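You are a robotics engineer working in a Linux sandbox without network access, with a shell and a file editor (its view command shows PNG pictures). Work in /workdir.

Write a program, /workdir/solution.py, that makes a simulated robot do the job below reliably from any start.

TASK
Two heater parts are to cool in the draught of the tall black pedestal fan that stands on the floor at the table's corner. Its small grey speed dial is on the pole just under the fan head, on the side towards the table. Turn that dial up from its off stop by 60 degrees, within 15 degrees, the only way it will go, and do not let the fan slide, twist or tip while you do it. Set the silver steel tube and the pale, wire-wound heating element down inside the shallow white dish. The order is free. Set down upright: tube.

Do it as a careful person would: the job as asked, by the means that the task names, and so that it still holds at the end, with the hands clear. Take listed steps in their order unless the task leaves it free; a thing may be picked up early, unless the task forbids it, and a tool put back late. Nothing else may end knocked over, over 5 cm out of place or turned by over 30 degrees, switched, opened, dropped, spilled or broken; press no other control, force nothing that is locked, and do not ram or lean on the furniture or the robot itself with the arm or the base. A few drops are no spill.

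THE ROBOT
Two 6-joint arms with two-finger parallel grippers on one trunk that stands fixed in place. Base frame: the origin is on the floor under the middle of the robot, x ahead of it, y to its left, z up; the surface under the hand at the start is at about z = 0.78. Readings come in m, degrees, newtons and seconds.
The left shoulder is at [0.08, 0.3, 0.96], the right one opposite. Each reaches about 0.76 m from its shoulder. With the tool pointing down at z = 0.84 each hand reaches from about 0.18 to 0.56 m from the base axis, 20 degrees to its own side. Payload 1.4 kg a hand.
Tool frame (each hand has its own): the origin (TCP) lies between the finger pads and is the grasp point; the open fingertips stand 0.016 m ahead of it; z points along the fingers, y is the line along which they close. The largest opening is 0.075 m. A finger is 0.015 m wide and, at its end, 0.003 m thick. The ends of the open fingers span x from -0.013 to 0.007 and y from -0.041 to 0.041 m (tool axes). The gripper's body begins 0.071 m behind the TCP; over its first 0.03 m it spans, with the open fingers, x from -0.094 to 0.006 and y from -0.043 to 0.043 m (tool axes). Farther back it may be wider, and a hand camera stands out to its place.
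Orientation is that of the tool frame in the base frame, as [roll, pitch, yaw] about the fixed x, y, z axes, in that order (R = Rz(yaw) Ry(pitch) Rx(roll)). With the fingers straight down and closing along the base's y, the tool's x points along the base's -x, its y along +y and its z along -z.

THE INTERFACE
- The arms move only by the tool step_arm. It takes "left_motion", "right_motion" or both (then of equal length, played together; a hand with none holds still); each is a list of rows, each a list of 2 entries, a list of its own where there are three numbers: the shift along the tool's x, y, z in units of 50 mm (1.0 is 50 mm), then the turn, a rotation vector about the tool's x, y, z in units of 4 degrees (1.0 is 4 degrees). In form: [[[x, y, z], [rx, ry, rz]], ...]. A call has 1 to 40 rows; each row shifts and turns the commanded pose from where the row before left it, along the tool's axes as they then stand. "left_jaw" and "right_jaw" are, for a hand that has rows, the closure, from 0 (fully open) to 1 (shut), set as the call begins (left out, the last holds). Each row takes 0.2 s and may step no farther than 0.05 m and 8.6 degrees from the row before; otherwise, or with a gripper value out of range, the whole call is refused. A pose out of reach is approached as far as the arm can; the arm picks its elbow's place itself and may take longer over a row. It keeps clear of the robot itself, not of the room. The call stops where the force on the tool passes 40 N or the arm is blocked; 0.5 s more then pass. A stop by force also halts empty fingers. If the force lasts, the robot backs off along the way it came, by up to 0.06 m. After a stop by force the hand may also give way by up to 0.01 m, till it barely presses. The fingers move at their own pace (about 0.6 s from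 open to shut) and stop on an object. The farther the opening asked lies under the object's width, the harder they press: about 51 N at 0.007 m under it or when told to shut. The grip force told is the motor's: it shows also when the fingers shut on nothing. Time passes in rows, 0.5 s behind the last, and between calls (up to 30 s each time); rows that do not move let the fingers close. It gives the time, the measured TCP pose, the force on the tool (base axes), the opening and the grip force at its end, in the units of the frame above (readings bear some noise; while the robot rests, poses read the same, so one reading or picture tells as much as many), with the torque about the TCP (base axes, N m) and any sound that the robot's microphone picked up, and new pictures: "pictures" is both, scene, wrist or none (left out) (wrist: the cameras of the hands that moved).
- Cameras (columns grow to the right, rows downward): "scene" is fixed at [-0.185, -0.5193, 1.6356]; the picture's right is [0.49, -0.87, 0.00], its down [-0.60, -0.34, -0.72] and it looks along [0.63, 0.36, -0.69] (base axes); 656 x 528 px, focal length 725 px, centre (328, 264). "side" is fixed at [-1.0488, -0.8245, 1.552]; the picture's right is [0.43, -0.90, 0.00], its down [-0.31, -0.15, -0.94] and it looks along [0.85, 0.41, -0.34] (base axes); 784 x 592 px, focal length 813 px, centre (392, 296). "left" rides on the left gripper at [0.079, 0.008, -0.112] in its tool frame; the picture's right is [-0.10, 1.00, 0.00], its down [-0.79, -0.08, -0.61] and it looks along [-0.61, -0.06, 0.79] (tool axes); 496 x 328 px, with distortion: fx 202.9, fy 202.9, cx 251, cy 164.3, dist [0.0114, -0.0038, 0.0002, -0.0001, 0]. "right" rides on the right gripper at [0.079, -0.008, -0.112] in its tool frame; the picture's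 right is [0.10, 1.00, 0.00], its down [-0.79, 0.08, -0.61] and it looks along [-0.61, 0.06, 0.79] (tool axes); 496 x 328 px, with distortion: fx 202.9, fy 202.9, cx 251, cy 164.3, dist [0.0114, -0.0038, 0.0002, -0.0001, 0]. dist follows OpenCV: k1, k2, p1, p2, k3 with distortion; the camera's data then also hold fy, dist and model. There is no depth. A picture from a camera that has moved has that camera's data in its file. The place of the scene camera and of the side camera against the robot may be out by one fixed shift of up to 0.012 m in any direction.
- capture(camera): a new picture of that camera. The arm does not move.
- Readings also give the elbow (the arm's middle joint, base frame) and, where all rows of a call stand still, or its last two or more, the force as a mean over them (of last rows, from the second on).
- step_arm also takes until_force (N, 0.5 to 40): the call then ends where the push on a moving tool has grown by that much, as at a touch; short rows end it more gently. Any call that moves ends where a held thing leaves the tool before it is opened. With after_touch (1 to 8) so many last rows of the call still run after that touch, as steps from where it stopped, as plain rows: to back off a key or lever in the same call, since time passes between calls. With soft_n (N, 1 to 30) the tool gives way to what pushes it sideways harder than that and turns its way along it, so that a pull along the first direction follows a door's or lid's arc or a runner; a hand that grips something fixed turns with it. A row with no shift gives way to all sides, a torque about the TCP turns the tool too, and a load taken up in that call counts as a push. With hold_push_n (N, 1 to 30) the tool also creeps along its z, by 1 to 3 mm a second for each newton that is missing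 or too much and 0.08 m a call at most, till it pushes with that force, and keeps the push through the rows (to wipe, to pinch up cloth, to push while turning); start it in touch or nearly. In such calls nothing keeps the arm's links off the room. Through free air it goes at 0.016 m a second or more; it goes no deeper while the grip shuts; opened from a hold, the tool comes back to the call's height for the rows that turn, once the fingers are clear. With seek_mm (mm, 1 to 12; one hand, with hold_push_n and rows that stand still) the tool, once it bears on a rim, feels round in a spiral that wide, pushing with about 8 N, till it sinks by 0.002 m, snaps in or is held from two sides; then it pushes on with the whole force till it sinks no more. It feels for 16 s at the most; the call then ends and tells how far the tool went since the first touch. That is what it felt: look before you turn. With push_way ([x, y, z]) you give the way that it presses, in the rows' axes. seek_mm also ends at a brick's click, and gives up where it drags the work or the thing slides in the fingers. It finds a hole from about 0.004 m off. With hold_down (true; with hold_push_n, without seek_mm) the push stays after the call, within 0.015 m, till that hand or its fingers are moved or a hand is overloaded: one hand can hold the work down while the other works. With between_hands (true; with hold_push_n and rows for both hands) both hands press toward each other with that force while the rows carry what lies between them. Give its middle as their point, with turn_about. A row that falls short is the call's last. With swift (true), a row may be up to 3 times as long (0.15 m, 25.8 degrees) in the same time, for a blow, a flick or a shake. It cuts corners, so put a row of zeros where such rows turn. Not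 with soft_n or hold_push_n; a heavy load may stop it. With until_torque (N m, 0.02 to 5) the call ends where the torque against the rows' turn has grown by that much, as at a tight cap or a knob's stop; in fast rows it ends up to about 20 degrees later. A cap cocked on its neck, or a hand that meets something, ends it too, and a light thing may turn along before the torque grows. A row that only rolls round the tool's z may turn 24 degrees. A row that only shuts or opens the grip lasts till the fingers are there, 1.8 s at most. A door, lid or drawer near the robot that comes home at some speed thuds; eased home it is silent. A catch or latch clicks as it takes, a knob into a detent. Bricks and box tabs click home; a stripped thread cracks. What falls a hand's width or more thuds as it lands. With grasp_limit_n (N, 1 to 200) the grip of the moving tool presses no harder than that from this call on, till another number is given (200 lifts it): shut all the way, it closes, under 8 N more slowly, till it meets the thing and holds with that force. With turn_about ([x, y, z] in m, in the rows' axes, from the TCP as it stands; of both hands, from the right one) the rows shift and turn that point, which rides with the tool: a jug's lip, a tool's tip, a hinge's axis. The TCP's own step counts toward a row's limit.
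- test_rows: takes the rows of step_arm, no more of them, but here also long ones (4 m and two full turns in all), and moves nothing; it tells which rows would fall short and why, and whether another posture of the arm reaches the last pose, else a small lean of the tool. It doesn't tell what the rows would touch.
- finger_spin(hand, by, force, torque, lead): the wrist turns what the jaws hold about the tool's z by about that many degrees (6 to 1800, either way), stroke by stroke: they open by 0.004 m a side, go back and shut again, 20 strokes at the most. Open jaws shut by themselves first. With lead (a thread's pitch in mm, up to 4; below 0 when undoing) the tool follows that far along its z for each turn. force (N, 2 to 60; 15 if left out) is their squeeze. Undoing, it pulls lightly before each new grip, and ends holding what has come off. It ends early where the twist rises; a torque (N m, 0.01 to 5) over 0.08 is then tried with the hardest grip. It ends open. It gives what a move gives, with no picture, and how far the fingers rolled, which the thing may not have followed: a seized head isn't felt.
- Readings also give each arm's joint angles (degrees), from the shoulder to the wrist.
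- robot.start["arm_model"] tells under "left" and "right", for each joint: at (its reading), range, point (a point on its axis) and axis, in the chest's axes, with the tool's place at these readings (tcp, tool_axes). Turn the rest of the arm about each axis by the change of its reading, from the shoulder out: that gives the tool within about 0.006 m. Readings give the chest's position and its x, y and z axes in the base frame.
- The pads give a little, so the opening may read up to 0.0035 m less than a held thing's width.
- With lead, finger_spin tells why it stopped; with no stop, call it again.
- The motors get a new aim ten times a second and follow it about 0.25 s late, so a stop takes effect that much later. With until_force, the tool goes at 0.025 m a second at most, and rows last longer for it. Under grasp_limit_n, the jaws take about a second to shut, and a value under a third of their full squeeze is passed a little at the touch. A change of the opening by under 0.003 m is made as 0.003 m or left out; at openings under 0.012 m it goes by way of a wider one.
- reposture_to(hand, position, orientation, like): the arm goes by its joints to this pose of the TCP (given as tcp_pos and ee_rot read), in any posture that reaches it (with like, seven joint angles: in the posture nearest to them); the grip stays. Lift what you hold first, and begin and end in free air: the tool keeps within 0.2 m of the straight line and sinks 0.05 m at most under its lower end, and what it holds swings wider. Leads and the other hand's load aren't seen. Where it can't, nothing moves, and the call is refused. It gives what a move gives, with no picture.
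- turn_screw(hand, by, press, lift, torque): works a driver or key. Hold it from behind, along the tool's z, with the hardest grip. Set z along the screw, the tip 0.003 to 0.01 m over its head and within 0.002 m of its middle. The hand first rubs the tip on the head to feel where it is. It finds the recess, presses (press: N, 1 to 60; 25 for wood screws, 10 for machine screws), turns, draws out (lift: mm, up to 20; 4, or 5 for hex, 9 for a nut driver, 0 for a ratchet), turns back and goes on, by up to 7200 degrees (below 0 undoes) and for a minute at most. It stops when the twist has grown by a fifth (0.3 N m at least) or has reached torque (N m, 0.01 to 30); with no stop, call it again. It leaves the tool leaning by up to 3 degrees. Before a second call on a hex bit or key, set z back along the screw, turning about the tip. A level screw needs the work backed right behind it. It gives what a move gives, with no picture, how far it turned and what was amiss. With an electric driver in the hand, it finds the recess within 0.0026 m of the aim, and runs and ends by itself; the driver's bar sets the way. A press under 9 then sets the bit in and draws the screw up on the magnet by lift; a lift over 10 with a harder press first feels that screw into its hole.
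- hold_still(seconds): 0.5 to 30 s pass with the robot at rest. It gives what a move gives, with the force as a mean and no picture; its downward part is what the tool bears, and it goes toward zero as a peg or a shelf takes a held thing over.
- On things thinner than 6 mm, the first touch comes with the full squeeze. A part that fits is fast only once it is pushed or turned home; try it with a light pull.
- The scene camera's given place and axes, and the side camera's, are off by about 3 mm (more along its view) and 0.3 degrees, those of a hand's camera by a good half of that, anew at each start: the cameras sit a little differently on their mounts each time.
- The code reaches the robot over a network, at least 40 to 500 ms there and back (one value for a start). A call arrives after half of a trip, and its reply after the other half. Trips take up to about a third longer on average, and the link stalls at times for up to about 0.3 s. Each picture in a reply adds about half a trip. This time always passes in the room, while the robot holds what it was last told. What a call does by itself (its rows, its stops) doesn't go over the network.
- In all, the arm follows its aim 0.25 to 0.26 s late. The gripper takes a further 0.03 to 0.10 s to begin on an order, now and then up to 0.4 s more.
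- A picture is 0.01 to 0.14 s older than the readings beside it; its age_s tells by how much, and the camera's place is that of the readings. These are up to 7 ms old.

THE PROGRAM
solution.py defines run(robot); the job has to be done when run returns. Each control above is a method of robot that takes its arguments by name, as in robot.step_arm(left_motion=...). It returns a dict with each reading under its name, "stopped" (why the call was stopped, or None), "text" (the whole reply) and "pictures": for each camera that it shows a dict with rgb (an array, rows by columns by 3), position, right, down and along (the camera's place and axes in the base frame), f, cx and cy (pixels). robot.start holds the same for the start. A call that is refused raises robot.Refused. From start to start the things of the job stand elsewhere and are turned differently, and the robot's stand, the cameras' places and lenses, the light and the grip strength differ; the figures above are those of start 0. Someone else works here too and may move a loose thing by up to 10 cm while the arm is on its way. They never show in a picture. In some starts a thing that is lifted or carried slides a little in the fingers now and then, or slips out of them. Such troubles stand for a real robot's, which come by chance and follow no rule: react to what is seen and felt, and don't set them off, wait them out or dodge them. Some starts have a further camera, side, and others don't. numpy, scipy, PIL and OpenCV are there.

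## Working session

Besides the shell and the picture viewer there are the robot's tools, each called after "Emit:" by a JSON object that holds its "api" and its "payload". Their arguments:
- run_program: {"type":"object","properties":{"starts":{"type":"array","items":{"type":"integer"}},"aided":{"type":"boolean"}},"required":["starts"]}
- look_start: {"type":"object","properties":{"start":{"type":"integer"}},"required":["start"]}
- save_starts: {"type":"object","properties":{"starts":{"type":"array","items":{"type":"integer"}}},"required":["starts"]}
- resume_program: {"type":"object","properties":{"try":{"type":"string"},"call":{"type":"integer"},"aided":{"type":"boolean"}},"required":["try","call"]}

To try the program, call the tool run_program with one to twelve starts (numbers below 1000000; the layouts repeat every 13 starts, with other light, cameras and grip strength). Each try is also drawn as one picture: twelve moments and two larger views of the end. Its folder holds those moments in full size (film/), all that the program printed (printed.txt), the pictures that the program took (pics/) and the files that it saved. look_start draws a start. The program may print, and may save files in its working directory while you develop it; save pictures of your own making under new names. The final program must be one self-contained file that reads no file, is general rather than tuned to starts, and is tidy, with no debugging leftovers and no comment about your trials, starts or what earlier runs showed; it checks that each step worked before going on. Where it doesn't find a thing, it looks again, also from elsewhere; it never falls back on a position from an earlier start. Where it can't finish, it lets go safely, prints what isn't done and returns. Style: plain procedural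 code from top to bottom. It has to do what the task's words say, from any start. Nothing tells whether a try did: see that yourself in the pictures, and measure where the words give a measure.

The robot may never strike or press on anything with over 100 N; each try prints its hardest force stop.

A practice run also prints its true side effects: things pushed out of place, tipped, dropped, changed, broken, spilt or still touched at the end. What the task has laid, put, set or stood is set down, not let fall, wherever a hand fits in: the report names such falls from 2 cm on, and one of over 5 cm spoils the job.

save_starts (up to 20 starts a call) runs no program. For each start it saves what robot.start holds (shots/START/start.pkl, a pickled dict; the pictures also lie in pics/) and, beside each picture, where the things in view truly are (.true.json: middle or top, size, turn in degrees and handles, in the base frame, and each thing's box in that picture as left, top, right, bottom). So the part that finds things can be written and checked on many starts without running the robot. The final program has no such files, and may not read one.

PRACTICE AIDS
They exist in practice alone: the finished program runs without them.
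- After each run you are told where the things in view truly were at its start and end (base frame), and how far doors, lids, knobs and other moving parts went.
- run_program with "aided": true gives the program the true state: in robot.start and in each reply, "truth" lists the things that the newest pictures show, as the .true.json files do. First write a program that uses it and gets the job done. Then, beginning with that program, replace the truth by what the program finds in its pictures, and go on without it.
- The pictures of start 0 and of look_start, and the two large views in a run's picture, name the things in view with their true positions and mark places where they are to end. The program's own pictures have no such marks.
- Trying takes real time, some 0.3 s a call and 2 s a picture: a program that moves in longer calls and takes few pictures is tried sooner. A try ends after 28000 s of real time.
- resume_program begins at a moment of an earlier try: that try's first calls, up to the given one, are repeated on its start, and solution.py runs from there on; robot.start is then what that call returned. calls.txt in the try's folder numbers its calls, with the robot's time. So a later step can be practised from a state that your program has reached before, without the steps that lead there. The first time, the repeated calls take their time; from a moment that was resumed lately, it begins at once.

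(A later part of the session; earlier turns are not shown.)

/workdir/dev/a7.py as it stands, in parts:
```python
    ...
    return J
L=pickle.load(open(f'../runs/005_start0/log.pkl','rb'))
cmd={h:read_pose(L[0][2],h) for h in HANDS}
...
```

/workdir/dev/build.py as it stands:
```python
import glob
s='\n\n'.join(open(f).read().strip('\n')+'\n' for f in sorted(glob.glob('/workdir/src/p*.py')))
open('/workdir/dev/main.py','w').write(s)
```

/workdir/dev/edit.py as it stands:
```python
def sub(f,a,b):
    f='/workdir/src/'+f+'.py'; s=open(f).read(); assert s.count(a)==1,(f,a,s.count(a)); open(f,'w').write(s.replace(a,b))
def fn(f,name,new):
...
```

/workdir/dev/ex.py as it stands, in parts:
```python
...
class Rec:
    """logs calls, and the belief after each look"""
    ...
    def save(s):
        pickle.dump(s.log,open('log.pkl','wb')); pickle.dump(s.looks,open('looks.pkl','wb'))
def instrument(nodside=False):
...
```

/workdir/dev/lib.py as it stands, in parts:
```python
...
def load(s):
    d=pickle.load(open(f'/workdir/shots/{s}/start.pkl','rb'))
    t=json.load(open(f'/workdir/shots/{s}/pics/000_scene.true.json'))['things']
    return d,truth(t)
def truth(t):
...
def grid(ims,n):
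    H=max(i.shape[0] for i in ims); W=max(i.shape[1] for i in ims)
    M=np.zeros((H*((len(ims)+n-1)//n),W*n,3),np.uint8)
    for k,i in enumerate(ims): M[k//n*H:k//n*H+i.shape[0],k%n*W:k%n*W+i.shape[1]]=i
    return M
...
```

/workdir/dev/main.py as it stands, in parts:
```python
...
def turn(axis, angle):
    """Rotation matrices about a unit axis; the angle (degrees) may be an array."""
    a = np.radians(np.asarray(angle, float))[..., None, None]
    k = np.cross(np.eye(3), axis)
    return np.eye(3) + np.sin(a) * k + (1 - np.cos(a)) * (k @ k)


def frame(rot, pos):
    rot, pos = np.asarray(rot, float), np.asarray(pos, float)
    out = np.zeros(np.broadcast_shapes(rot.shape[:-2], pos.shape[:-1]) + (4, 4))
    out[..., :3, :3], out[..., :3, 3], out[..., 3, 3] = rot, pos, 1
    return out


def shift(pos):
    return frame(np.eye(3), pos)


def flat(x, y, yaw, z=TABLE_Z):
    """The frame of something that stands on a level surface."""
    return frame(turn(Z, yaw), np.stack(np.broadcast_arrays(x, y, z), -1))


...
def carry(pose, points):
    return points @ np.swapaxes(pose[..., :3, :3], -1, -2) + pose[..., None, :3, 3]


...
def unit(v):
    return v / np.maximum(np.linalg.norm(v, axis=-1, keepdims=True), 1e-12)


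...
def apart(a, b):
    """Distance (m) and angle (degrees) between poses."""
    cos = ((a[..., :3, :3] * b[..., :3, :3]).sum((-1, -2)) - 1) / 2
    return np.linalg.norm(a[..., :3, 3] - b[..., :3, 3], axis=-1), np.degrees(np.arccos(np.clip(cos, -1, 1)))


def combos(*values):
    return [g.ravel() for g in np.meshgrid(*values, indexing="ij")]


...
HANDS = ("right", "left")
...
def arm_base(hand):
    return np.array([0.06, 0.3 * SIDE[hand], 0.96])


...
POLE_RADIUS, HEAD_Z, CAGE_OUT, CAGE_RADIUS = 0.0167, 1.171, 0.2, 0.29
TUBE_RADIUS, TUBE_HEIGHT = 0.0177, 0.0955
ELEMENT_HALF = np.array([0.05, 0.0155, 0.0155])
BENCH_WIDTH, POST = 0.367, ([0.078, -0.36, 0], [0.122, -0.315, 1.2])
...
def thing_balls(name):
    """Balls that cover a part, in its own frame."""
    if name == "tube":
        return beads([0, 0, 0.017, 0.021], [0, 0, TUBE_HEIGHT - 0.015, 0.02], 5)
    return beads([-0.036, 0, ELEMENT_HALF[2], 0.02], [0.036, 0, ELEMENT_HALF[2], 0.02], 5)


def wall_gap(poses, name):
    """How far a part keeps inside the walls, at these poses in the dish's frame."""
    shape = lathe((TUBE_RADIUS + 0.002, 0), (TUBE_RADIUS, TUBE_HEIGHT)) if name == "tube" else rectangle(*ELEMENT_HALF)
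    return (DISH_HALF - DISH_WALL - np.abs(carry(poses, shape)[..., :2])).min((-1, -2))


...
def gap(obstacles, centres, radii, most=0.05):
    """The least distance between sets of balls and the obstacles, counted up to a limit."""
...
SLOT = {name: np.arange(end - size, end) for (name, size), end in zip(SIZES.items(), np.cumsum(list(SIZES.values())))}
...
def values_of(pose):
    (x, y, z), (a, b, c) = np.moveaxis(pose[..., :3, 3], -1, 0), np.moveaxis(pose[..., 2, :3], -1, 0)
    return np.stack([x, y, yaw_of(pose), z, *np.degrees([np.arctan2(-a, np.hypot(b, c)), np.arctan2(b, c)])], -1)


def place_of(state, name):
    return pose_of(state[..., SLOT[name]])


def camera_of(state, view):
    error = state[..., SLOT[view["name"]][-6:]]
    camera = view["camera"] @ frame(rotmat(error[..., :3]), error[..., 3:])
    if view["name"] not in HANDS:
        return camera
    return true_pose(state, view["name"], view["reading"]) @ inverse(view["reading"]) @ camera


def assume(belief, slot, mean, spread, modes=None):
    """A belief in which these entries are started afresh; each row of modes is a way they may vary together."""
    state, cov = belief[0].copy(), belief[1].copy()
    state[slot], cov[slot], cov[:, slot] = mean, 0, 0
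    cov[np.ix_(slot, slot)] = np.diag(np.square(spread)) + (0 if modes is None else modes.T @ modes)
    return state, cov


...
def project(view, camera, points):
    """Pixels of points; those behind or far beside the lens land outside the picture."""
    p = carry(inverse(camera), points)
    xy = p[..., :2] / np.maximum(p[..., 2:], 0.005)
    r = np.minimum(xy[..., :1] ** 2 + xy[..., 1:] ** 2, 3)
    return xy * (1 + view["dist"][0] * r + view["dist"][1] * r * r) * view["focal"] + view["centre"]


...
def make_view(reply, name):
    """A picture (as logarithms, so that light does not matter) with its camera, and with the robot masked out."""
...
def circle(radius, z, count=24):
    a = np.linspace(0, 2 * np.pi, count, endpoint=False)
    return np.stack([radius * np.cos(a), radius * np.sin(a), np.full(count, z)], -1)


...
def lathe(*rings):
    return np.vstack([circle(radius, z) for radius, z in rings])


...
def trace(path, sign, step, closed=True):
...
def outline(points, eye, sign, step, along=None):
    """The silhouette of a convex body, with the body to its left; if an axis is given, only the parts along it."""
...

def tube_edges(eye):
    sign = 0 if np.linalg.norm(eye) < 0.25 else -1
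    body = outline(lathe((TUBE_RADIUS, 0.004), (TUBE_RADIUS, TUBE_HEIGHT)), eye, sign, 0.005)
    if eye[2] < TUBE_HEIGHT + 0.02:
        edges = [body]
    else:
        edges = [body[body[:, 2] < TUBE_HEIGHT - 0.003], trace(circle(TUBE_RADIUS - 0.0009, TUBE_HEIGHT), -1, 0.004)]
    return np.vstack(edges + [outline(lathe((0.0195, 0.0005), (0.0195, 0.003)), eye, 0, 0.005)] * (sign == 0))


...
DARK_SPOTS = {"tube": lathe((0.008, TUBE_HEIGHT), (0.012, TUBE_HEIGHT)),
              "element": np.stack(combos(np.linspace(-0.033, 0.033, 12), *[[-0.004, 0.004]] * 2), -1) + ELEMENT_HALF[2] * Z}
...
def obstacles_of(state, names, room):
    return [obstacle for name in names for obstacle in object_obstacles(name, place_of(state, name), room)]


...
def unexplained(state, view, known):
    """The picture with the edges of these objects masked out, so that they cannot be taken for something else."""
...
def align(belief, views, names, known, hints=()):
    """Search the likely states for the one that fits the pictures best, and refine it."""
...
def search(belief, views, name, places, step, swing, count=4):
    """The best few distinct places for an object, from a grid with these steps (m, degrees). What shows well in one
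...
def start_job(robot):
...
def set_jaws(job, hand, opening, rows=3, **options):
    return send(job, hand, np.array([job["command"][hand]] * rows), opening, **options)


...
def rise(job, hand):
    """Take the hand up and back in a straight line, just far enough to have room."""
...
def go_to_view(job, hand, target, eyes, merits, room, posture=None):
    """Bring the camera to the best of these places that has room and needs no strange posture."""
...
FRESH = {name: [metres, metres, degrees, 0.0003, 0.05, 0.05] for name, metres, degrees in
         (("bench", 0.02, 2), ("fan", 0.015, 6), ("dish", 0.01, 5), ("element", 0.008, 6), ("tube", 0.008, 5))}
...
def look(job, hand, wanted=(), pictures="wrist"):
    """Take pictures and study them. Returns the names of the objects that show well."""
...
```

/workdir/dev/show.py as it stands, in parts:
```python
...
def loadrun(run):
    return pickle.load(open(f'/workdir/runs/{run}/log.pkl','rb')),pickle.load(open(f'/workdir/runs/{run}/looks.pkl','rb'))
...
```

View /workdir/runs/012_start10/film.png

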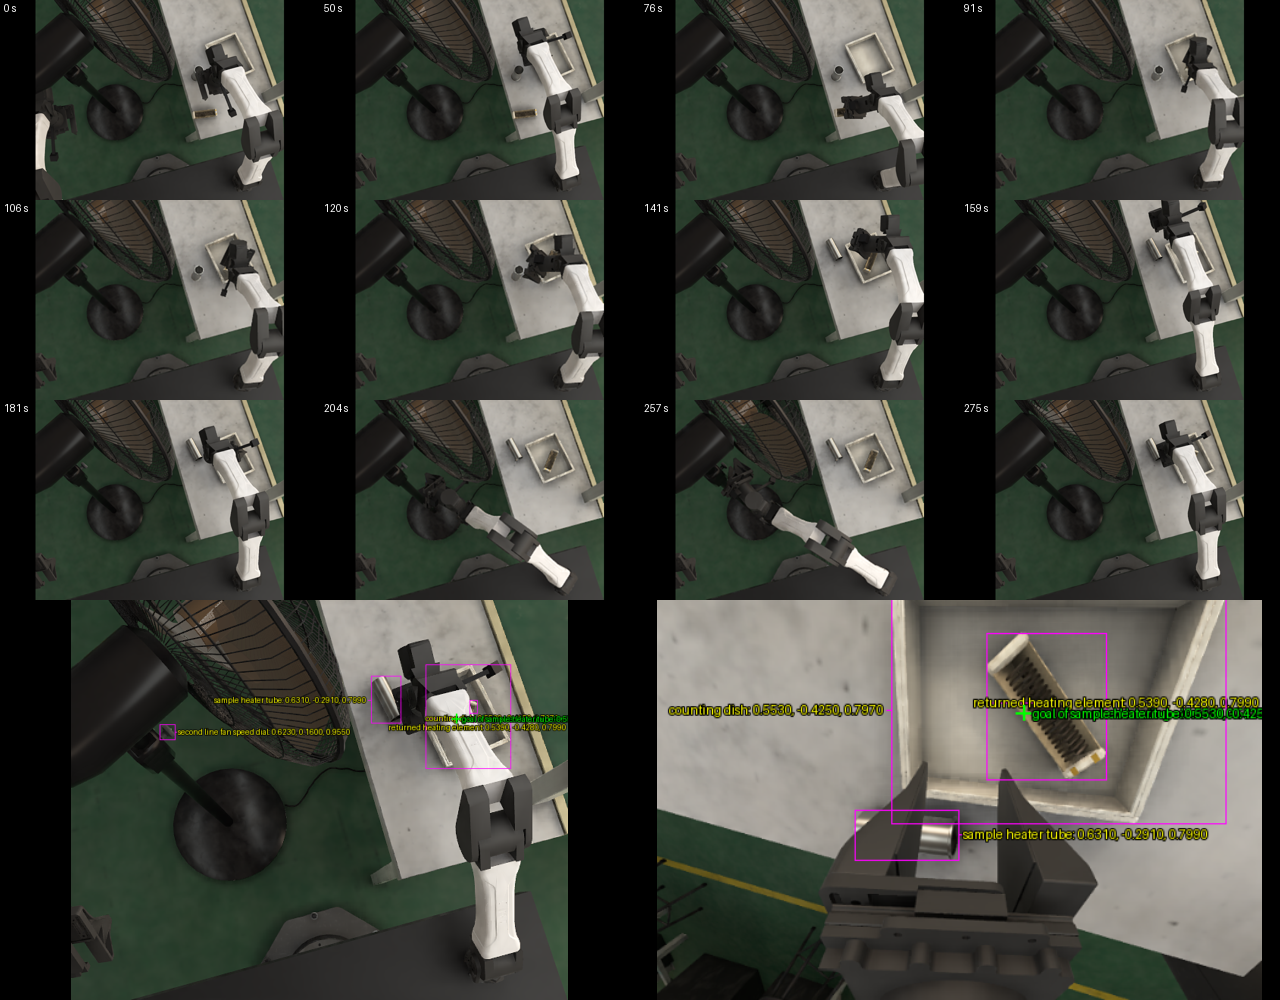

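```bash
cd /workdir/dev
cat show.py tv.py lib.py z3.py | head -120; grep -n "down\|open" ../runs/012_start{3,7,11,12,20}/debug.txt | cut -c1-170 | awk -F: '{print $1":"$3}' | sed 's/..\/runs\///' | grep -B1 open | cut -c1-140
```

```text
from tv import *
def loadrun(run):
    return pickle.load(open(f'/workdir/runs/{run}/log.pkl','rb')),pickle.load(open(f'/workdir/runs/{run}/looks.pkl','rb'))
if __name__=='__main__':
    L,K=loadrun(sys.argv[1]); ims=[]
    for a in sys.argv[2:]:
        i,_,cam=a.partition(':'); k=K[int(i)]; r=L[k['call']][2]
        cam=cam or [h for h in HANDS if h in r['pictures']][0]
        im=overlay(make_view(r,cam),k['state'],k['known'],k=1.0 if cam not in HANDS else 1.2); cv2.putText(im,a,(5,20),0,.6,(0,255,255)); ims.append(im)
    cv2.imwrite('/workdir/v/a.png',grid(ims,min(3,len(ims))))
import main
from main import *
from lib import truth, load, grid, gam, room2base
import pickle, time, sys
np.set_printoptions(precision=3,suppress=True,linewidth=220)
def truth_places(T):
    R,t=room2base(T); n=R@np.array([0.5,-0.8660254,0]); pole=np.array(T['dial']['centre'])-0.0455*n; c=R@[0.25,-0.2597,0]+t
    P={'fan':np.r_[pole[:2],np.degrees(np.arctan2(n[1],n[0]))],'bench':np.r_[c[:2],np.degrees(np.arctan2(R[1,0],R[0,0]))]}
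    for k in THINGS:
        if k in T: P[k]=np.r_[T[k]['centre'][:2],T[k]['yaw']]
    P={k:np.r_[v,0 if k=='fan' else TABLE_Z,0,0] for k,v in P.items()}
    return P
def err(name,a,b):
    per={'dish':180,'element':180,'tube':1e-9}.get(name,360)
    return np.r_[(a[:2]-b[:2])*1000,(a[2]-b[2]+per/2)%per-per/2]
def overlay(view,state,names,k=1,known=None):
    im=cv2.resize(gam(np.clip(np.exp(view['image'])-10,0,255)[:,:,::-1],0.7),None,fx=k,fy=k,interpolation=cv2.INTER_CUBIC)
    im[cv2.resize(view['free'],None,fx=k,fy=k)<0.5]//=2
    for n in names:
        e=visible_edges(state,view,n,known or names)
        if not len(e): continue
        p,nn,o,w=find_edges(view,eyes_of(state,view,n),e,2)
        for a,ww in zip(p,w*np.exp(-(o/1.5)**2)): cv2.circle(im,((a+0.5)*k-0.5).round().astype(int).tolist(),1,(0,255,0) if ww>0.4 else (0,0,255),-1 if k>1 else 1)
    return im
import pickle, json, numpy as np, cv2
def load(s):
    d=pickle.load(open(f'/workdir/shots/{s}/start.pkl','rb'))
    t=json.load(open(f'/workdir/shots/{s}/pics/000_scene.true.json'))['things']
    return d,truth(t)
def truth(t):
    T={}
    for x in t:
        n=x['name']
        if 'dial' in n: T['dial']=x
        elif 'element' in n: T['element']=x
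        elif 'tube' in n: T['tube']=x
        elif 'dish' in n and 'centre' in x: T['dish']=x
    return T
def Rz(a):
    c,s=np.cos(a),np.sin(a); return np.array([[c,-s,0],[s,c,0],[0,0,1.]])
def room2base(T):
    a=T['dial']['axis']; ang=np.round(np.degrees(np.arctan2(a[1],a[0]))/15)*15-120
    R=Rz(np.radians(ang)); t=np.array(T['dial']['centre'])-R@np.array([0.623,0.11,0.955])
    return R,t
def camR(p): return np.array([p['right'],p['down'],p['along']],float)
def proj(p,P):
    q=(np.asarray(P,float)-np.array(p['position']))@camR(p).T
    x=q[...,0]/q[...,2]; y=q[...,1]/q[...,2]
    if 'dist' in p:
        k1,k2,p1,p2,k3=p['dist']; r=x*x+y*y; g=1+k1*r+k2*r*r+k3*r**3
        x,y=x*g+2*p1*x*y+p2*(r+2*x*x),y*g+p1*(r+2*y*y)+2*p2*x*y
    return np.stack([p['f']*x+p['cx'],p.get('fy',p['f'])*y+p['cy']],-1)
def ray(p,uv):
    uv=np.asarray(uv,float); x=(uv[...,0]-p['cx'])/p['f']; y=(uv[...,1]-p['cy'])/p.get('fy',p['f'])
    if 'dist' in p:
        k1,k2=p['dist'][:2]; x0,y0=x,y
        for _ in range(4):
            r=x*x+y*y; g=1+k1*r+k2*r*r; x,y=x0/g,y0/g
    d=np.stack([x,y,np.ones_like(x)],-1)@camR(p); return d/np.linalg.norm(d,axis=-1,keepdims=True)
def onz(p,uv,z):
    d=ray(p,uv); o=np.array(p['position']); return o+d*((z-o[2])/d[...,2])[...,None]
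def tri(rays):
    A=np.zeros((3,3));b=np.zeros(3)
    for o,d in rays:
        M=np.eye(3)-np.outer(d,d); A+=M; b+=M@o
    x=np.linalg.solve(A,b); return x,[round(float(np.linalg.norm(np.cross(x-o,d))),4) for o,d in rays]
def draw(im,p,P,col=(0,255,255),k=1,closed=False,off=(0,0)):
    P=np.asarray(P,float)
    z=(P-np.array(p['position']))@np.array(p['along'])
    uv=(proj(p,P)-np.array(off)+0.5)*k-0.5
    n=len(P)
    for i in range(n if closed else n-1):
        j=(i+1)%n
        if z[i]>0.02 and z[j]>0.02 and np.abs(uv[[i,j]]).max()<2e4:
            cv2.line(im,tuple(np.round(uv[i]*16).astype(int).tolist()),tuple(np.round(uv[j]*16).astype(int).tolist()),col,1,cv2.LINE_AA,4)
def gam(im,g=0.6): return (255*(im/255.)**g).astype(np.uint8)
def grid(ims,n):
    H=max(i.shape[0] for i in ims); W=max(i.shape[1] for i in ims)
    M=np.zeros((H*((len(ims)+n-1)//n),W*n,3),np.uint8)
    for k,i in enumerate(ims): M[k//n*H:k//n*H+i.shape[0],k%n*W:k%n*W+i.shape[1]]=i
    return M
n0=np.array([0.5,-0.8660254,0]); u0=np.array([0.8660254,0.5,0]); zz=np.array([0,0,1.])
def circ(c,a,b,r,N=48):
    t=np.linspace(0,2*np.pi,N+1)[:,None]; return c+r*(np.cos(t)*a+np.sin(t)*b)
def box(c,ax,h,N=6):
    L=[]
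    for i in range(3):
        j,k=(i+1)%3,(i+2)%3
        for a in(-1,1):
            for b in(-1,1):
                o=c+a*h[j]*ax[j]+b*h[k]*ax[k]; L.append(np.linspace(o-h[i]*ax[i],o+h[i]*ax[i],N))
    return L
def truth_curves(T):
    R,t=room2base(T); I=np.eye(3)
    D=np.array([0.623,0.11,0.955]); pole=D-0.053*n0; pole[2]=0
    C=[circ(pole+0.02*zz,n0,u0,0.2),np.linspace(pole,pole+1.18*zz,30),circ(D+0.005*n0,u0,zz,0.014),np.linspace([1.5,-0.252,0.78],[0.25,-0.252,0.78],30),np.linspace([0.25,-0.252,0.78],[0.25,-0.62,0.78],30)]
    C=[c@R.T+t for c in C]
    for k in('element','dish'):
        if k in T: C+=box(np.array(T[k]['centre']),Rz(np.radians(T[k]['yaw'])).T,np.array(T[k]['size'])/2)
    if 'tube' in T:
        c=np.array(T['tube']['centre'])
        C+=[circ(c+0.0475*zz,I[0],I[1],0.0175),circ(c-0.0475*zz,I[0],I[1],0.019)]
    return C
from show import *
ims=[]
for a in sys.argv[1:]:
    run,i=a.split(':'); L,K=loadrun(run); k=K[int(i)]; r=L[k['call']][2]; v=make_view(r,'right'); z=3; box=(170,0,330,240); name=k['held']
    im=r['pictures']['right']['rgb'][box[1]:box[3],box[0]:box[2],::-1]
    im=cv2.resize(gam(im,.7),None,fx=z,fy=z,interpolation=cv2.INTER_CUBIC)
    st=k['before']['belief'][0]; e=visible_edges(st,v,name,[name]); p,nn,o,w=find_edges(v,eyes_of(st,v,name),e,2)
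012_start3/debug.txt:down -5 t 141.2 None F [-6.8, 1.2, 3.8] w 0.0306 23.0  off [-0.7  0.4  1.4] 0.4
012_start3/debug.txt:open t 146.4 None F [1.0, -0.7, 0.6] w 0.0485 0.0 
--
012_start3/debug.txt:down -10 t 198.6 None F [-1.9, -0.1, 4.9] w 0.038 25.2  off [ 2.1  0.7 -1.2] 0.7
012_start3/debug.txt:open t 203.6 None F [-0.9, -0.2, 0.7] w 0.055 0.0 
--
012_start7/debug.txt:down -1 t 91.2 None F [2.2, -0.3, 2.9] w 0.0304 22.2  off [ 6.6 -0.8  6.4] 2.1
012_start7/debug.txt:open t 97.2 None F [3.6, -0.6, -0.2] w 0.0484 0.0 
--
012_start7/debug.txt:down -5 t 144.2 None F [-8.5, 0.5, 1.3] w 0.0377 22.1  off [ 1.3 -0.3  0.5] 0.8
012_start7/debug.txt:open t 148.4 None F [-1.1, 0.2, 1.5] w 0.0557 0.1 
--
012_start11/debug.txt:down -7 t 101.3 None F [-6.8, 0.7, 5.7] w 0.0304 22.5  off [ 1.9 -1.1  1.4] 0.7
012_start11/debug.txt:open t 106.3 None F [-6.9, 2.7, 1.7] w 0.0484 0.1 
--
012_start11/debug.txt:down -9 t 161.1 None F [1.9, 0.5, 3.6] w 0.0374 24.3  off [ 3.9 -1.7 -1.6] 1.2
012_start11/debug.txt:open t 166.1 None F [0.5, 0.0, 1.7] w 0.0554 0.0 
--
012_start12/debug.txt:down 31 t 93.0 None F [-3.5, -0.2, 1.8] w 0.0362 23.0  off [ 2.1 -1.1 39.4] 1.1
012_start12/debug.txt:open t 97.4 None F [-7.7, -1.5, 0.0] w 0.0553 0.1 
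--
012_start12/debug.txt:down -1 t 148.7 None F [-3.5, -0.7, 1.8] w 0.0305 22.3  off [4.7 0.9 7.4] 1.6
012_start12/debug.txt:open t 153.2 None F [-4.6, 0.3, -0.1] w 0.0485 0.0 
--
012_start20/debug.txt:down -8 t 91.0 None F [-9.1, 0.9, 1.0] w 0.0303 23.1  off [ 3.5 -0.5 -0.2] 0.9
012_start20/debug.txt:open t 97.7 None F [-0.7, 0.2, -0.2] w 0.0483 0.1 
--
012_start20/debug.txt:down -8 t 145.8 None F [-6.1, 0.3, 2.4] w 0.0375 21.9  off [ 3.1  0.  -0.2] 1.5
012_start20/debug.txt:open t 150.2 None F [-4.2, 0.4, 0.8] w 0.0555 0.1 
```

```bash
cd /workdir/dev; cat > ly1.py <<'E'
from show import *
ims=[]
for run,idx in (('012_start10',range(12,22)),('011_start3',range(11,32,2))):
    L,K=loadrun(run)
    for i in idx:
        if i>=len(K): continue
        k=K[i]; r=L[k['call']][2]; T=truth(r.get('truth',[]))
        if 'tube' not in T: continue
        for cam in r['pictures']:
            if cam=='scene' and i%4: continue
            v=make_view(r,cam); c=camera_of(k['state'],v); p=project(v,c,np.array([T['tube']['centre']]))[0]
            d=np.linalg.norm(c[:3,3]-T['tube']['centre']); h=int(v['focal'][0]*0.075/d)
            rgb=r['pictures'][cam]['rgb']
            if not(0<p[0]<rgb.shape[1] and 0<p[1]<rgb.shape[0]): continue
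            im=cv2.getRectSubPix(np.ascontiguousarray(rgb[:,:,::-1]),(2*h,2*h),(float(p[0]),float(p[1])))
            im=cv2.resize(im,(200,200),interpolation=cv2.INTER_CUBIC); cv2.putText(im,f'{run[-3:]} {i} {cam[:2]} {d:.2f}',(3,12),0,.42,(0,255,255)); ims.append(im)
    print(T['tube'])
cv2.imwrite('/workdir/v/a.png',grid(ims,6))
E
python ly1.py
```

```text
{'name': 'sample heater tube', 'centre': [0.631, -0.291, 0.799], 'size': [0.039, 0.037, 0.095], 'yaw': -80.0, 'tilt': 90, 'foot_top_z': [0.772, 0.825]}
{'name': 'sample heater tube', 'centre': [0.449, -0.396, 0.799], 'size': [0.039, 0.037, 0.095], 'yaw': -96.0, 'tilt': 90, 'foot_top_z': [0.774, 0.823]}
```

View /workdir/v/a.png

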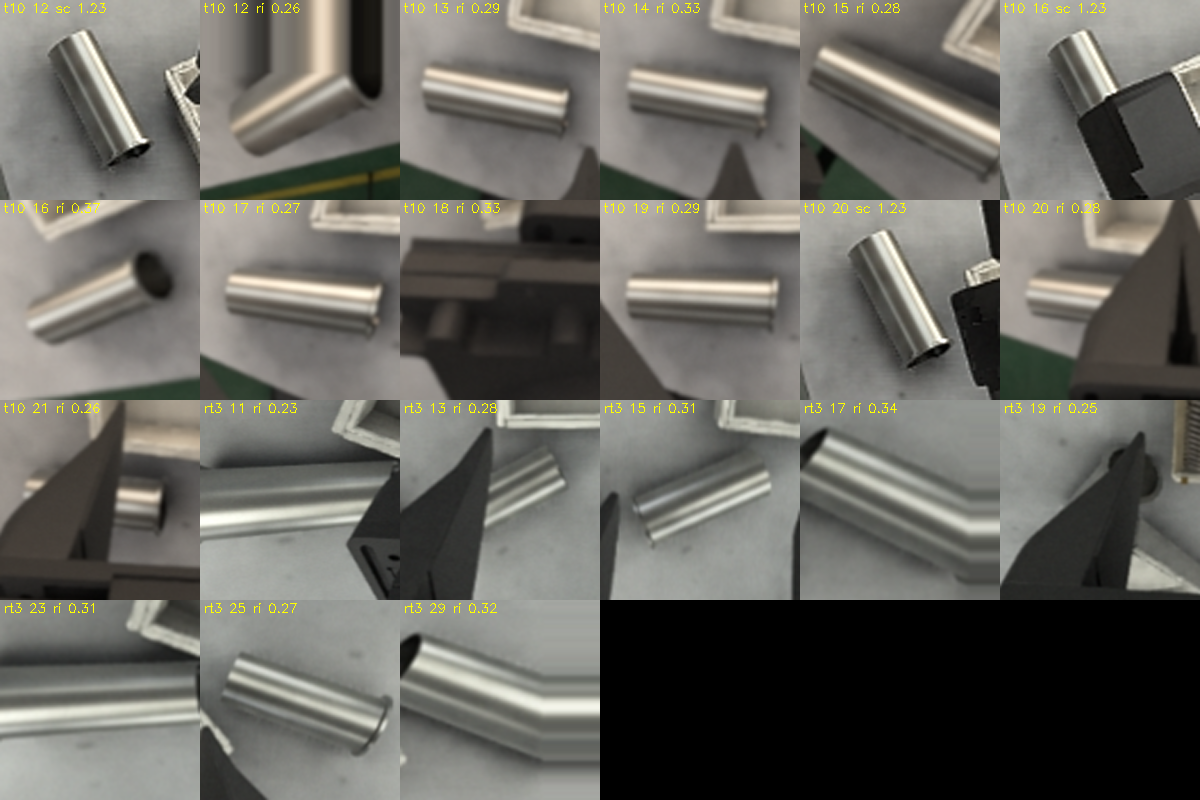

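```bash
cd /workdir; rm -rf src_012; cp -r src src_012; cd dev; cat edit.py; cat > e1.py <<'E'
from edit import *
sub('p1','''def wall_gap(poses, name):''','''def lying(name, slope=0):
    """A part's frame when it lies along x with its middle over the origin, at this slope with its low end on the ground."""
    length, radius, down = (TUBE_HEIGHT, FOOT_RADIUS, TUBE_HEIGHT / 2) if name == "tube" else ELEMENT_HALF * [2, 1, 1]
    height = length / 2 * np.abs(np.sin(np.radians(slope))) + radius * np.cos(np.radians(slope))
    on_side = turn(Z, 90) @ turn(X, 90) if name == "tube" else np.eye(3)
    return frame(turn(Y, slope) @ on_side, np.multiply.outer(height, Z)) @ shift(-down * Z)


def wall_gap(poses, name):''')
sub('p1','TUBE_RADIUS, TUBE_HEIGHT = 0.0177, 0.0955','TUBE_RADIUS, FOOT_RADIUS, TUBE_HEIGHT = 0.0177, 0.0195, 0.0955')
sub('p1','lathe((TUBE_RADIUS + 0.002, 0),','lathe((FOOT_RADIUS, 0),')
fn('p2','tube_edges','''def tube_edges(eye):
    sign = 0 if np.linalg.norm(eye) < 0.25 else -1
    body, mouths = outline(lathe((TUBE_RADIUS, 0.004), (TUBE_RADIUS, TUBE_HEIGHT)), eye, sign, 0.005), []
    if eye[2] > TUBE_HEIGHT + 0.02:
        body, mouths = body[body[:, 2] < TUBE_HEIGHT - 0.003], [trace(circle(TUBE_RADIUS - 0.0009, TUBE_HEIGHT), -1, 0.004)]
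    if eye[2] < -0.02:
        body, mouths = body[body[:, 2] > 0.007], [trace(circle(TUBE_RADIUS - 0.0009, 0), 1, 0.004)]
    return np.vstack([body, *mouths] + [outline(lathe((FOOT_RADIUS, 0.0005), (FOOT_RADIUS, 0.003)), eye, 0, 0.005)] * (sign == 0))
''')
E
python e1.py; python build.py
cat > ly2.py <<'E'
from show import *
def guess_fallen(belief, views, name, known):
    x, y, yaw = combos(np.arange(0, 0.9, 0.012), np.arange(-0.005, 0.015 - BENCH_WIDTH, -0.012), np.arange(0, 180, 15))
    spots = place_of(belief[0], "bench") @ flat(x, y, yaw, 0)
    spots = spots[np.min([apart(spots, shift(arm_base(hand)))[0] for hand in HANDS], 0) < 0.88]
    poses=spots@lying(name)
    poses = poses[gap(obstacles_of(belief[0], known, 0)[1:], carry(poses, thing_balls(name)[:, :3] + 0.005 * Z), 0) > 0.003]
    return search(belief, views, name, values_of(poses), 0.012, 10)
main.DARK_SPOTS.pop('tube')
ims=[]
for run,idx in (('012_start10',range(12,22)),('011_start3',range(11,32,2))):
    L,K=loadrun(run)
    for i in idx:
        if i>=len(K): continue
        k=K[i]; r=L[k['call']][2]; T=truth(r.get('truth',[]))
        if 'tube' not in T: continue
        known=[n for n in k['known'] if n!='tube']; views=[make_view(r,c) for c in r['pictures']]
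        b=align(k['before']['belief'],views,known,known,[k['state']])[0]; b=(b[0],b[1]+0.1*k['before']['belief'][1])
        views=[unexplained(b[0],v,[o for o in known if o!='fan']) for v in views]
        t=time.time(); G=guess_fallen(b,views,'tube',known); s=''
        for g in G:
            (st,_),sc,ta=align(assume(b,SLOT['tube'],g,FRESH['tube']),views,['tube'],known+['tube'])
            c=carry(place_of(st,'tube'),np.array([[0,0,.0477]]))[0]
            s+=' | %3.0fmm y%4.0f s%3.0f %s'%(1000*np.linalg.norm(c-T['tube']['centre']),st[SLOT['tube']][2],sc,ta['tube'].round())
        print(run,i,list(r['pictures']),'%.1fs'%(time.time()-t),s)
E
python ly2.py
```

```text
def sub(f,a,b):
    f='/workdir/src/'+f+'.py'; s=open(f).read(); assert s.count(a)==1,(f,a,s.count(a)); open(f,'w').write(s.replace(a,b))
def fn(f,name,new):
    f='/workdir/src/'+f+'.py'; s=open(f).read(); i=s.index('def %s('%name); j=s.find('\n\n\n',i); j=len(s) if j<0 else j
    open(f,'w').write((s[:i]+new.strip('\n')+s[j:] if new else s[:i]+s[j+3:]).rstrip('\n')+'\n')
012_start10 12 ['scene', 'right'] 1.7s  |   9mm y 102 s 14 [ 53. 127.] |   8mm y 103 s 11 [ 50. 126.] |  17mm y 100 s 15 [ 55. 130.] |  16mm y 117 s  5 [ 41. 120.]
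012_start10 13 ['scene', 'right'] 1.5s  |   2mm y 101 s 15 [36. 66.] |   2mm y 101 s 16 [37. 67.] |   2mm y 102 s  0 [31. 67.] |   9mm y 118 s -1 [21. 68.]
012_start10 14 ['scene', 'right'] 1.3s  |  21mm y 100 s 11 [28. 51.] |  21mm y 100 s  7 [25. 51.] |   3mm y 102 s  8 [27. 59.] |   6mm y 115 s  2 [21. 65.]
012_start10 15 ['scene', 'right'] 1.6s  |  16mm y 100 s 20 [ 56. 113.] |  16mm y 100 s 22 [ 58. 115.] |  17mm y 100 s 23 [ 58. 114.] |  17mm y 100 s 21 [ 57. 116.]
012_start10 16 ['scene', 'right'] 1.5s  |   2mm y 100 s 34 [62. 93.] |   1mm y 100 s 34 [63. 95.] |   1mm y 100 s 33 [62. 93.] |   2mm y 100 s 29 [62. 95.]
012_start10 17 ['scene', 'right'] 1.6s  |  22mm y  99 s  7 [32. 80.] |   3mm y 101 s  1 [31. 68.] |   5mm y 105 s  5 [26. 67.] |  22mm y  99 s  7 [27. 62.]
012_start10 18 ['scene', 'right'] 1.5s  |  12mm y 107 s 12 [32. 66.] |  16mm y 101 s 13 [33. 67.] |  13mm y 107 s 12 [33. 66.] |  12mm y 108 s 12 [33. 67.]
012_start10 19 ['scene', 'right'] 1.6s  |  12mm y  99 s  5 [24. 52.] |   5mm y 106 s  6 [21. 49.] |  11mm y  99 s  8 [24. 50.] |   3mm y 101 s  8 [24. 54.]
012_start10 20 ['scene', 'right'] 2.0s  |  12mm y 107 s 14 [40. 85.] |  12mm y 107 s 14 [40. 84.] |  12mm y 107 s 13 [40. 87.] |  12mm y 108 s 12 [40. 85.]
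012_start10 21 ['scene', 'right'] 1.7s  |   9mm y 101 s 19 [ 55. 116.] |   9mm y 100 s 26 [ 63. 118.] |  12mm y 107 s 10 [ 46. 116.] |  17mm y 100 s 14 [50. 94.]
011_start3 11 ['scene', 'right'] 1.6s  |  13mm y  91 s 16 [49. 96.] |  11mm y  86 s 29 [60. 98.] |  10mm y -95 s 27 [58. 91.] |  10mm y -94 s 27 [55. 88.]
011_start3 13 ['scene', 'right'] 1.7s  |  19mm y  86 s 19 [41. 73.] |  10mm y  86 s 29 [56. 86.] |  10mm y -95 s 30 [55. 81.] | 309mm y-180 s 17 [26. 32.]
011_start3 15 ['scene', 'right'] 1.8s  |  14mm y  93 s 14 [ 46. 101.] |  14mm y  93 s 15 [ 46. 102.] |  10mm y -95 s 35 [ 69. 113.] |  10mm y -95 s 35 [ 70. 114.]
011_start3 17 ['scene', 'right'] 1.8s  |  10mm y  85 s 25 [51. 86.] |  10mm y  85 s 24 [50. 84.] |   9mm y -95 s 26 [52. 86.] |  10mm y  86 s 25 [51. 88.]
011_start3 19 ['right'] 1.0s  | 107mm y 148 s  6 [13. 23.] | 107mm y 147 s  6 [12. 22.] |  88mm y 149 s  6 [13. 21.] | 189mm y  87 s -4 [17. 63.]
011_start3 21 ['scene', 'right'] 1.8s  |  19mm y  85 s 13 [31. 55.] |  14mm y  92 s 12 [29. 55.] |  10mm y -95 s 23 [40. 58.] | 328mm y -99 s  7 [15. 26.]
011_start3 23 ['scene', 'right'] 1.6s  |  19mm y  85 s 24 [ 56. 104.] |  19mm y  85 s 24 [ 56. 106.] |  19mm y  85 s 25 [ 56. 102.] |  10mm y -97 s 33 [ 68. 113.]
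011_start3 25 ['scene', 'right'] 1.9s  |  10mm y  88 s 12 [43. 91.] |  10mm y  89 s  9 [40. 90.] |  10mm y -95 s 21 [52. 94.] | 326mm y -99 s -7 [14. 70.]
011_start3 27 ['scene', 'right'] 1.6s  | 328mm y -99 s  8 [14. 17.] | 327mm y  82 s  8 [14. 17.] | 331mm y -98 s  8 [13. 15.] | 344mm y-180 s 10 [16. 17.]
011_start3 29 ['scene', 'right'] 1.7s  |   2mm y  83 s 12 [27. 50.] |   6mm y  81 s 11 [26. 50.] |   6mm y -98 s 11 [26. 50.] |   6mm y -99 s 12 [27. 50.]
011_start3 31 ['scene', 'right'] 1.5s  |  13mm y  91 s 13 [30. 56.] |  19mm y  85 s 17 [34. 56.] |  10mm y -95 s 24 [42. 60.] | 326mm y  82 s  9 [15. 18.]
```

```bash
cd /workdir; sed -n 36,42p runs/012_start10/calls.txt | cut -c1-200; cat >> dev/ex.py <<'E'
def resume_job(robot,run,look):
    """robot: Rec. job as it was after the given look of an earlier try (resume at that look's call)"""
    L=pickle.load(open(f'/workdir/runs/{run}/log.pkl','rb')); k=pickle.load(open(f'/workdir/runs/{run}/looks.pkl','rb'))[look]
    now=robot.start; robot.start=L[0][2]; job=start_job(robot); job.update(k['before']); job['reply']=now
    robot.log=[L[0],('resume',{},now)]
    return job,k
E
cp solution.py dev/solution_wrap.py
cat > solution.py <<'E'
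import sys; sys.path.insert(0,'/workdir/dev')
from ex import *
def run(robot):
    robot=Rec(robot); instrument(); job,k=resume_job(robot,'012_start10',12)
    try:
        hand='right'; c=np.array([0.631,-0.291,0.799]); rng=job['rng']
        set_jaws(job,hand,0.075)
        job['expected']=['dish','element']
        job['known']=job['known']+['tube']; job['belief']=assume(job['belief'],SLOT['tube'],values_of(flat(c[0],c[1],10)@lying('tube')),FRESH['tube'])
        for i in range(12):
            off=rng.uniform([-.12,-.12,.08],[.12,.12,.2],(8000,3)); want=[0.13,0.16,0.2][i%3]
            d=unit(rng.normal(size=3)*[.35,.35,0]+Z)
            rise(job,hand)
            ok=go_to_view(job,hand,c,c+off,-30*np.linalg.norm(off-want*d,axis=1),0.025)
            kn=job['known']; job['known']=[n for n in kn if n!='tube']
            look(job,hand); job['known']=kn; print(i,ok)
    except Exception: traceback.print_exc(file=sys.stdout)
    finally: robot.save()
E
```

```text
36 135.9 s step_arm
37 136.8 s step_arm
38 140.3 s step_arm
39 141.2 s step_arm
40 146.4 s step_arm
41 147.3 s step_arm
42 151.9 s step_arm
```

Emit:
{"api": "resume_program", "payload": {"try": "012_start10", "call": 39, "aided": true}}

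```text
start 10: the program ran to its end; ended at 216 s after 35 calls; force stops 0; side effects: tube sample tipped; tube sample was dropped, not set down; sample heater tube was let fall 10 cm into its place; picture: runs/013_start10/film.png
truly, at the start (base frame, m): second line fan speed dial middle [0.623, 0.16, 0.955], turned to 0.0 degrees (shut 0.0, open 180.0); returned heating element middle [0.348, -0.253, 0.795], turned 82.0 degrees; counting dish top [0.553, -0.425, 0.784], turned 8.0 degrees; sample heater tube middle [0.517, -0.268, 0.827], turned -56.0 degrees; counting dish middle [0.553, -0.425, 0.797], turned 8.0 degrees
truly, at the end (base frame, m): second line fan speed dial middle [0.623, 0.16, 0.955], turned to 0.0 degrees (shut 0.0, open 180.0); returned heating element middle [0.539, -0.428, 0.799], turned -38.0 degrees; counting dish top [0.553, -0.425, 0.784], turned 8.0 degrees; sample heater tube middle [0.631, -0.291, 0.799], turned -80.0 degrees; counting dish middle [0.553, -0.425, 0.797], turned 8.0 degrees; second line fan rotor middle [0.7, 0.027, 1.17], turned to -0.0 degrees (shut 0.0, open 360.0); second line fan head middle [0.691, 0.043, 1.17], turned to 0.1 degrees (shut -12.0, open 16.0)
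truly, parts that move: second line fan speed dial turns from 0 (shut) to 180 (open) degrees: 0 at the start, 0 to 0 on the way, 0 at the end; second line fan rotor turns from 0 (shut) to 360 (open) degrees: -0 at the start, -0 to -0 on the way, -0 at the end; second line fan head turns from -12 (shut) to 16 (open) degrees: 0.1 at the start, 0.1 to 0.1 on the way, 0.1 at the end
0 True
1 True
2 True
3 True
4 True
5 True
6 True
7 True
8 True
9 True
10 True
11 True
```

```bash
cd /workdir/dev; cat > ly3.py <<'E'
from show import *
ims=[]
L,K=loadrun('013_start10')
for i,k in enumerate(K):
    r=L[k['call']][2]; v=make_view(r,'right'); c=camera_of(k['state'],v); C=np.array([0.631,-0.291,0.799]); p=project(v,c,C[None])[0]
    d=np.linalg.norm(c[:3,3]-C); h=int(v['focal'][0]*0.075/d); rgb=r['pictures']['right']['rgb']
    im=cv2.getRectSubPix(np.ascontiguousarray(rgb[:,:,::-1]),(2*h,2*h),(float(p[0]),float(p[1])))
    im=cv2.resize(im,(330,330),interpolation=cv2.INTER_CUBIC); cv2.putText(im,f'{i} {d:.2f} {k["seen"]}',(3,12),0,.42,(0,255,255)); ims.append(im)
cv2.imwrite('/workdir/v/a.png',grid(ims,4))
E
python ly3.py
```

```text
(no output)
```

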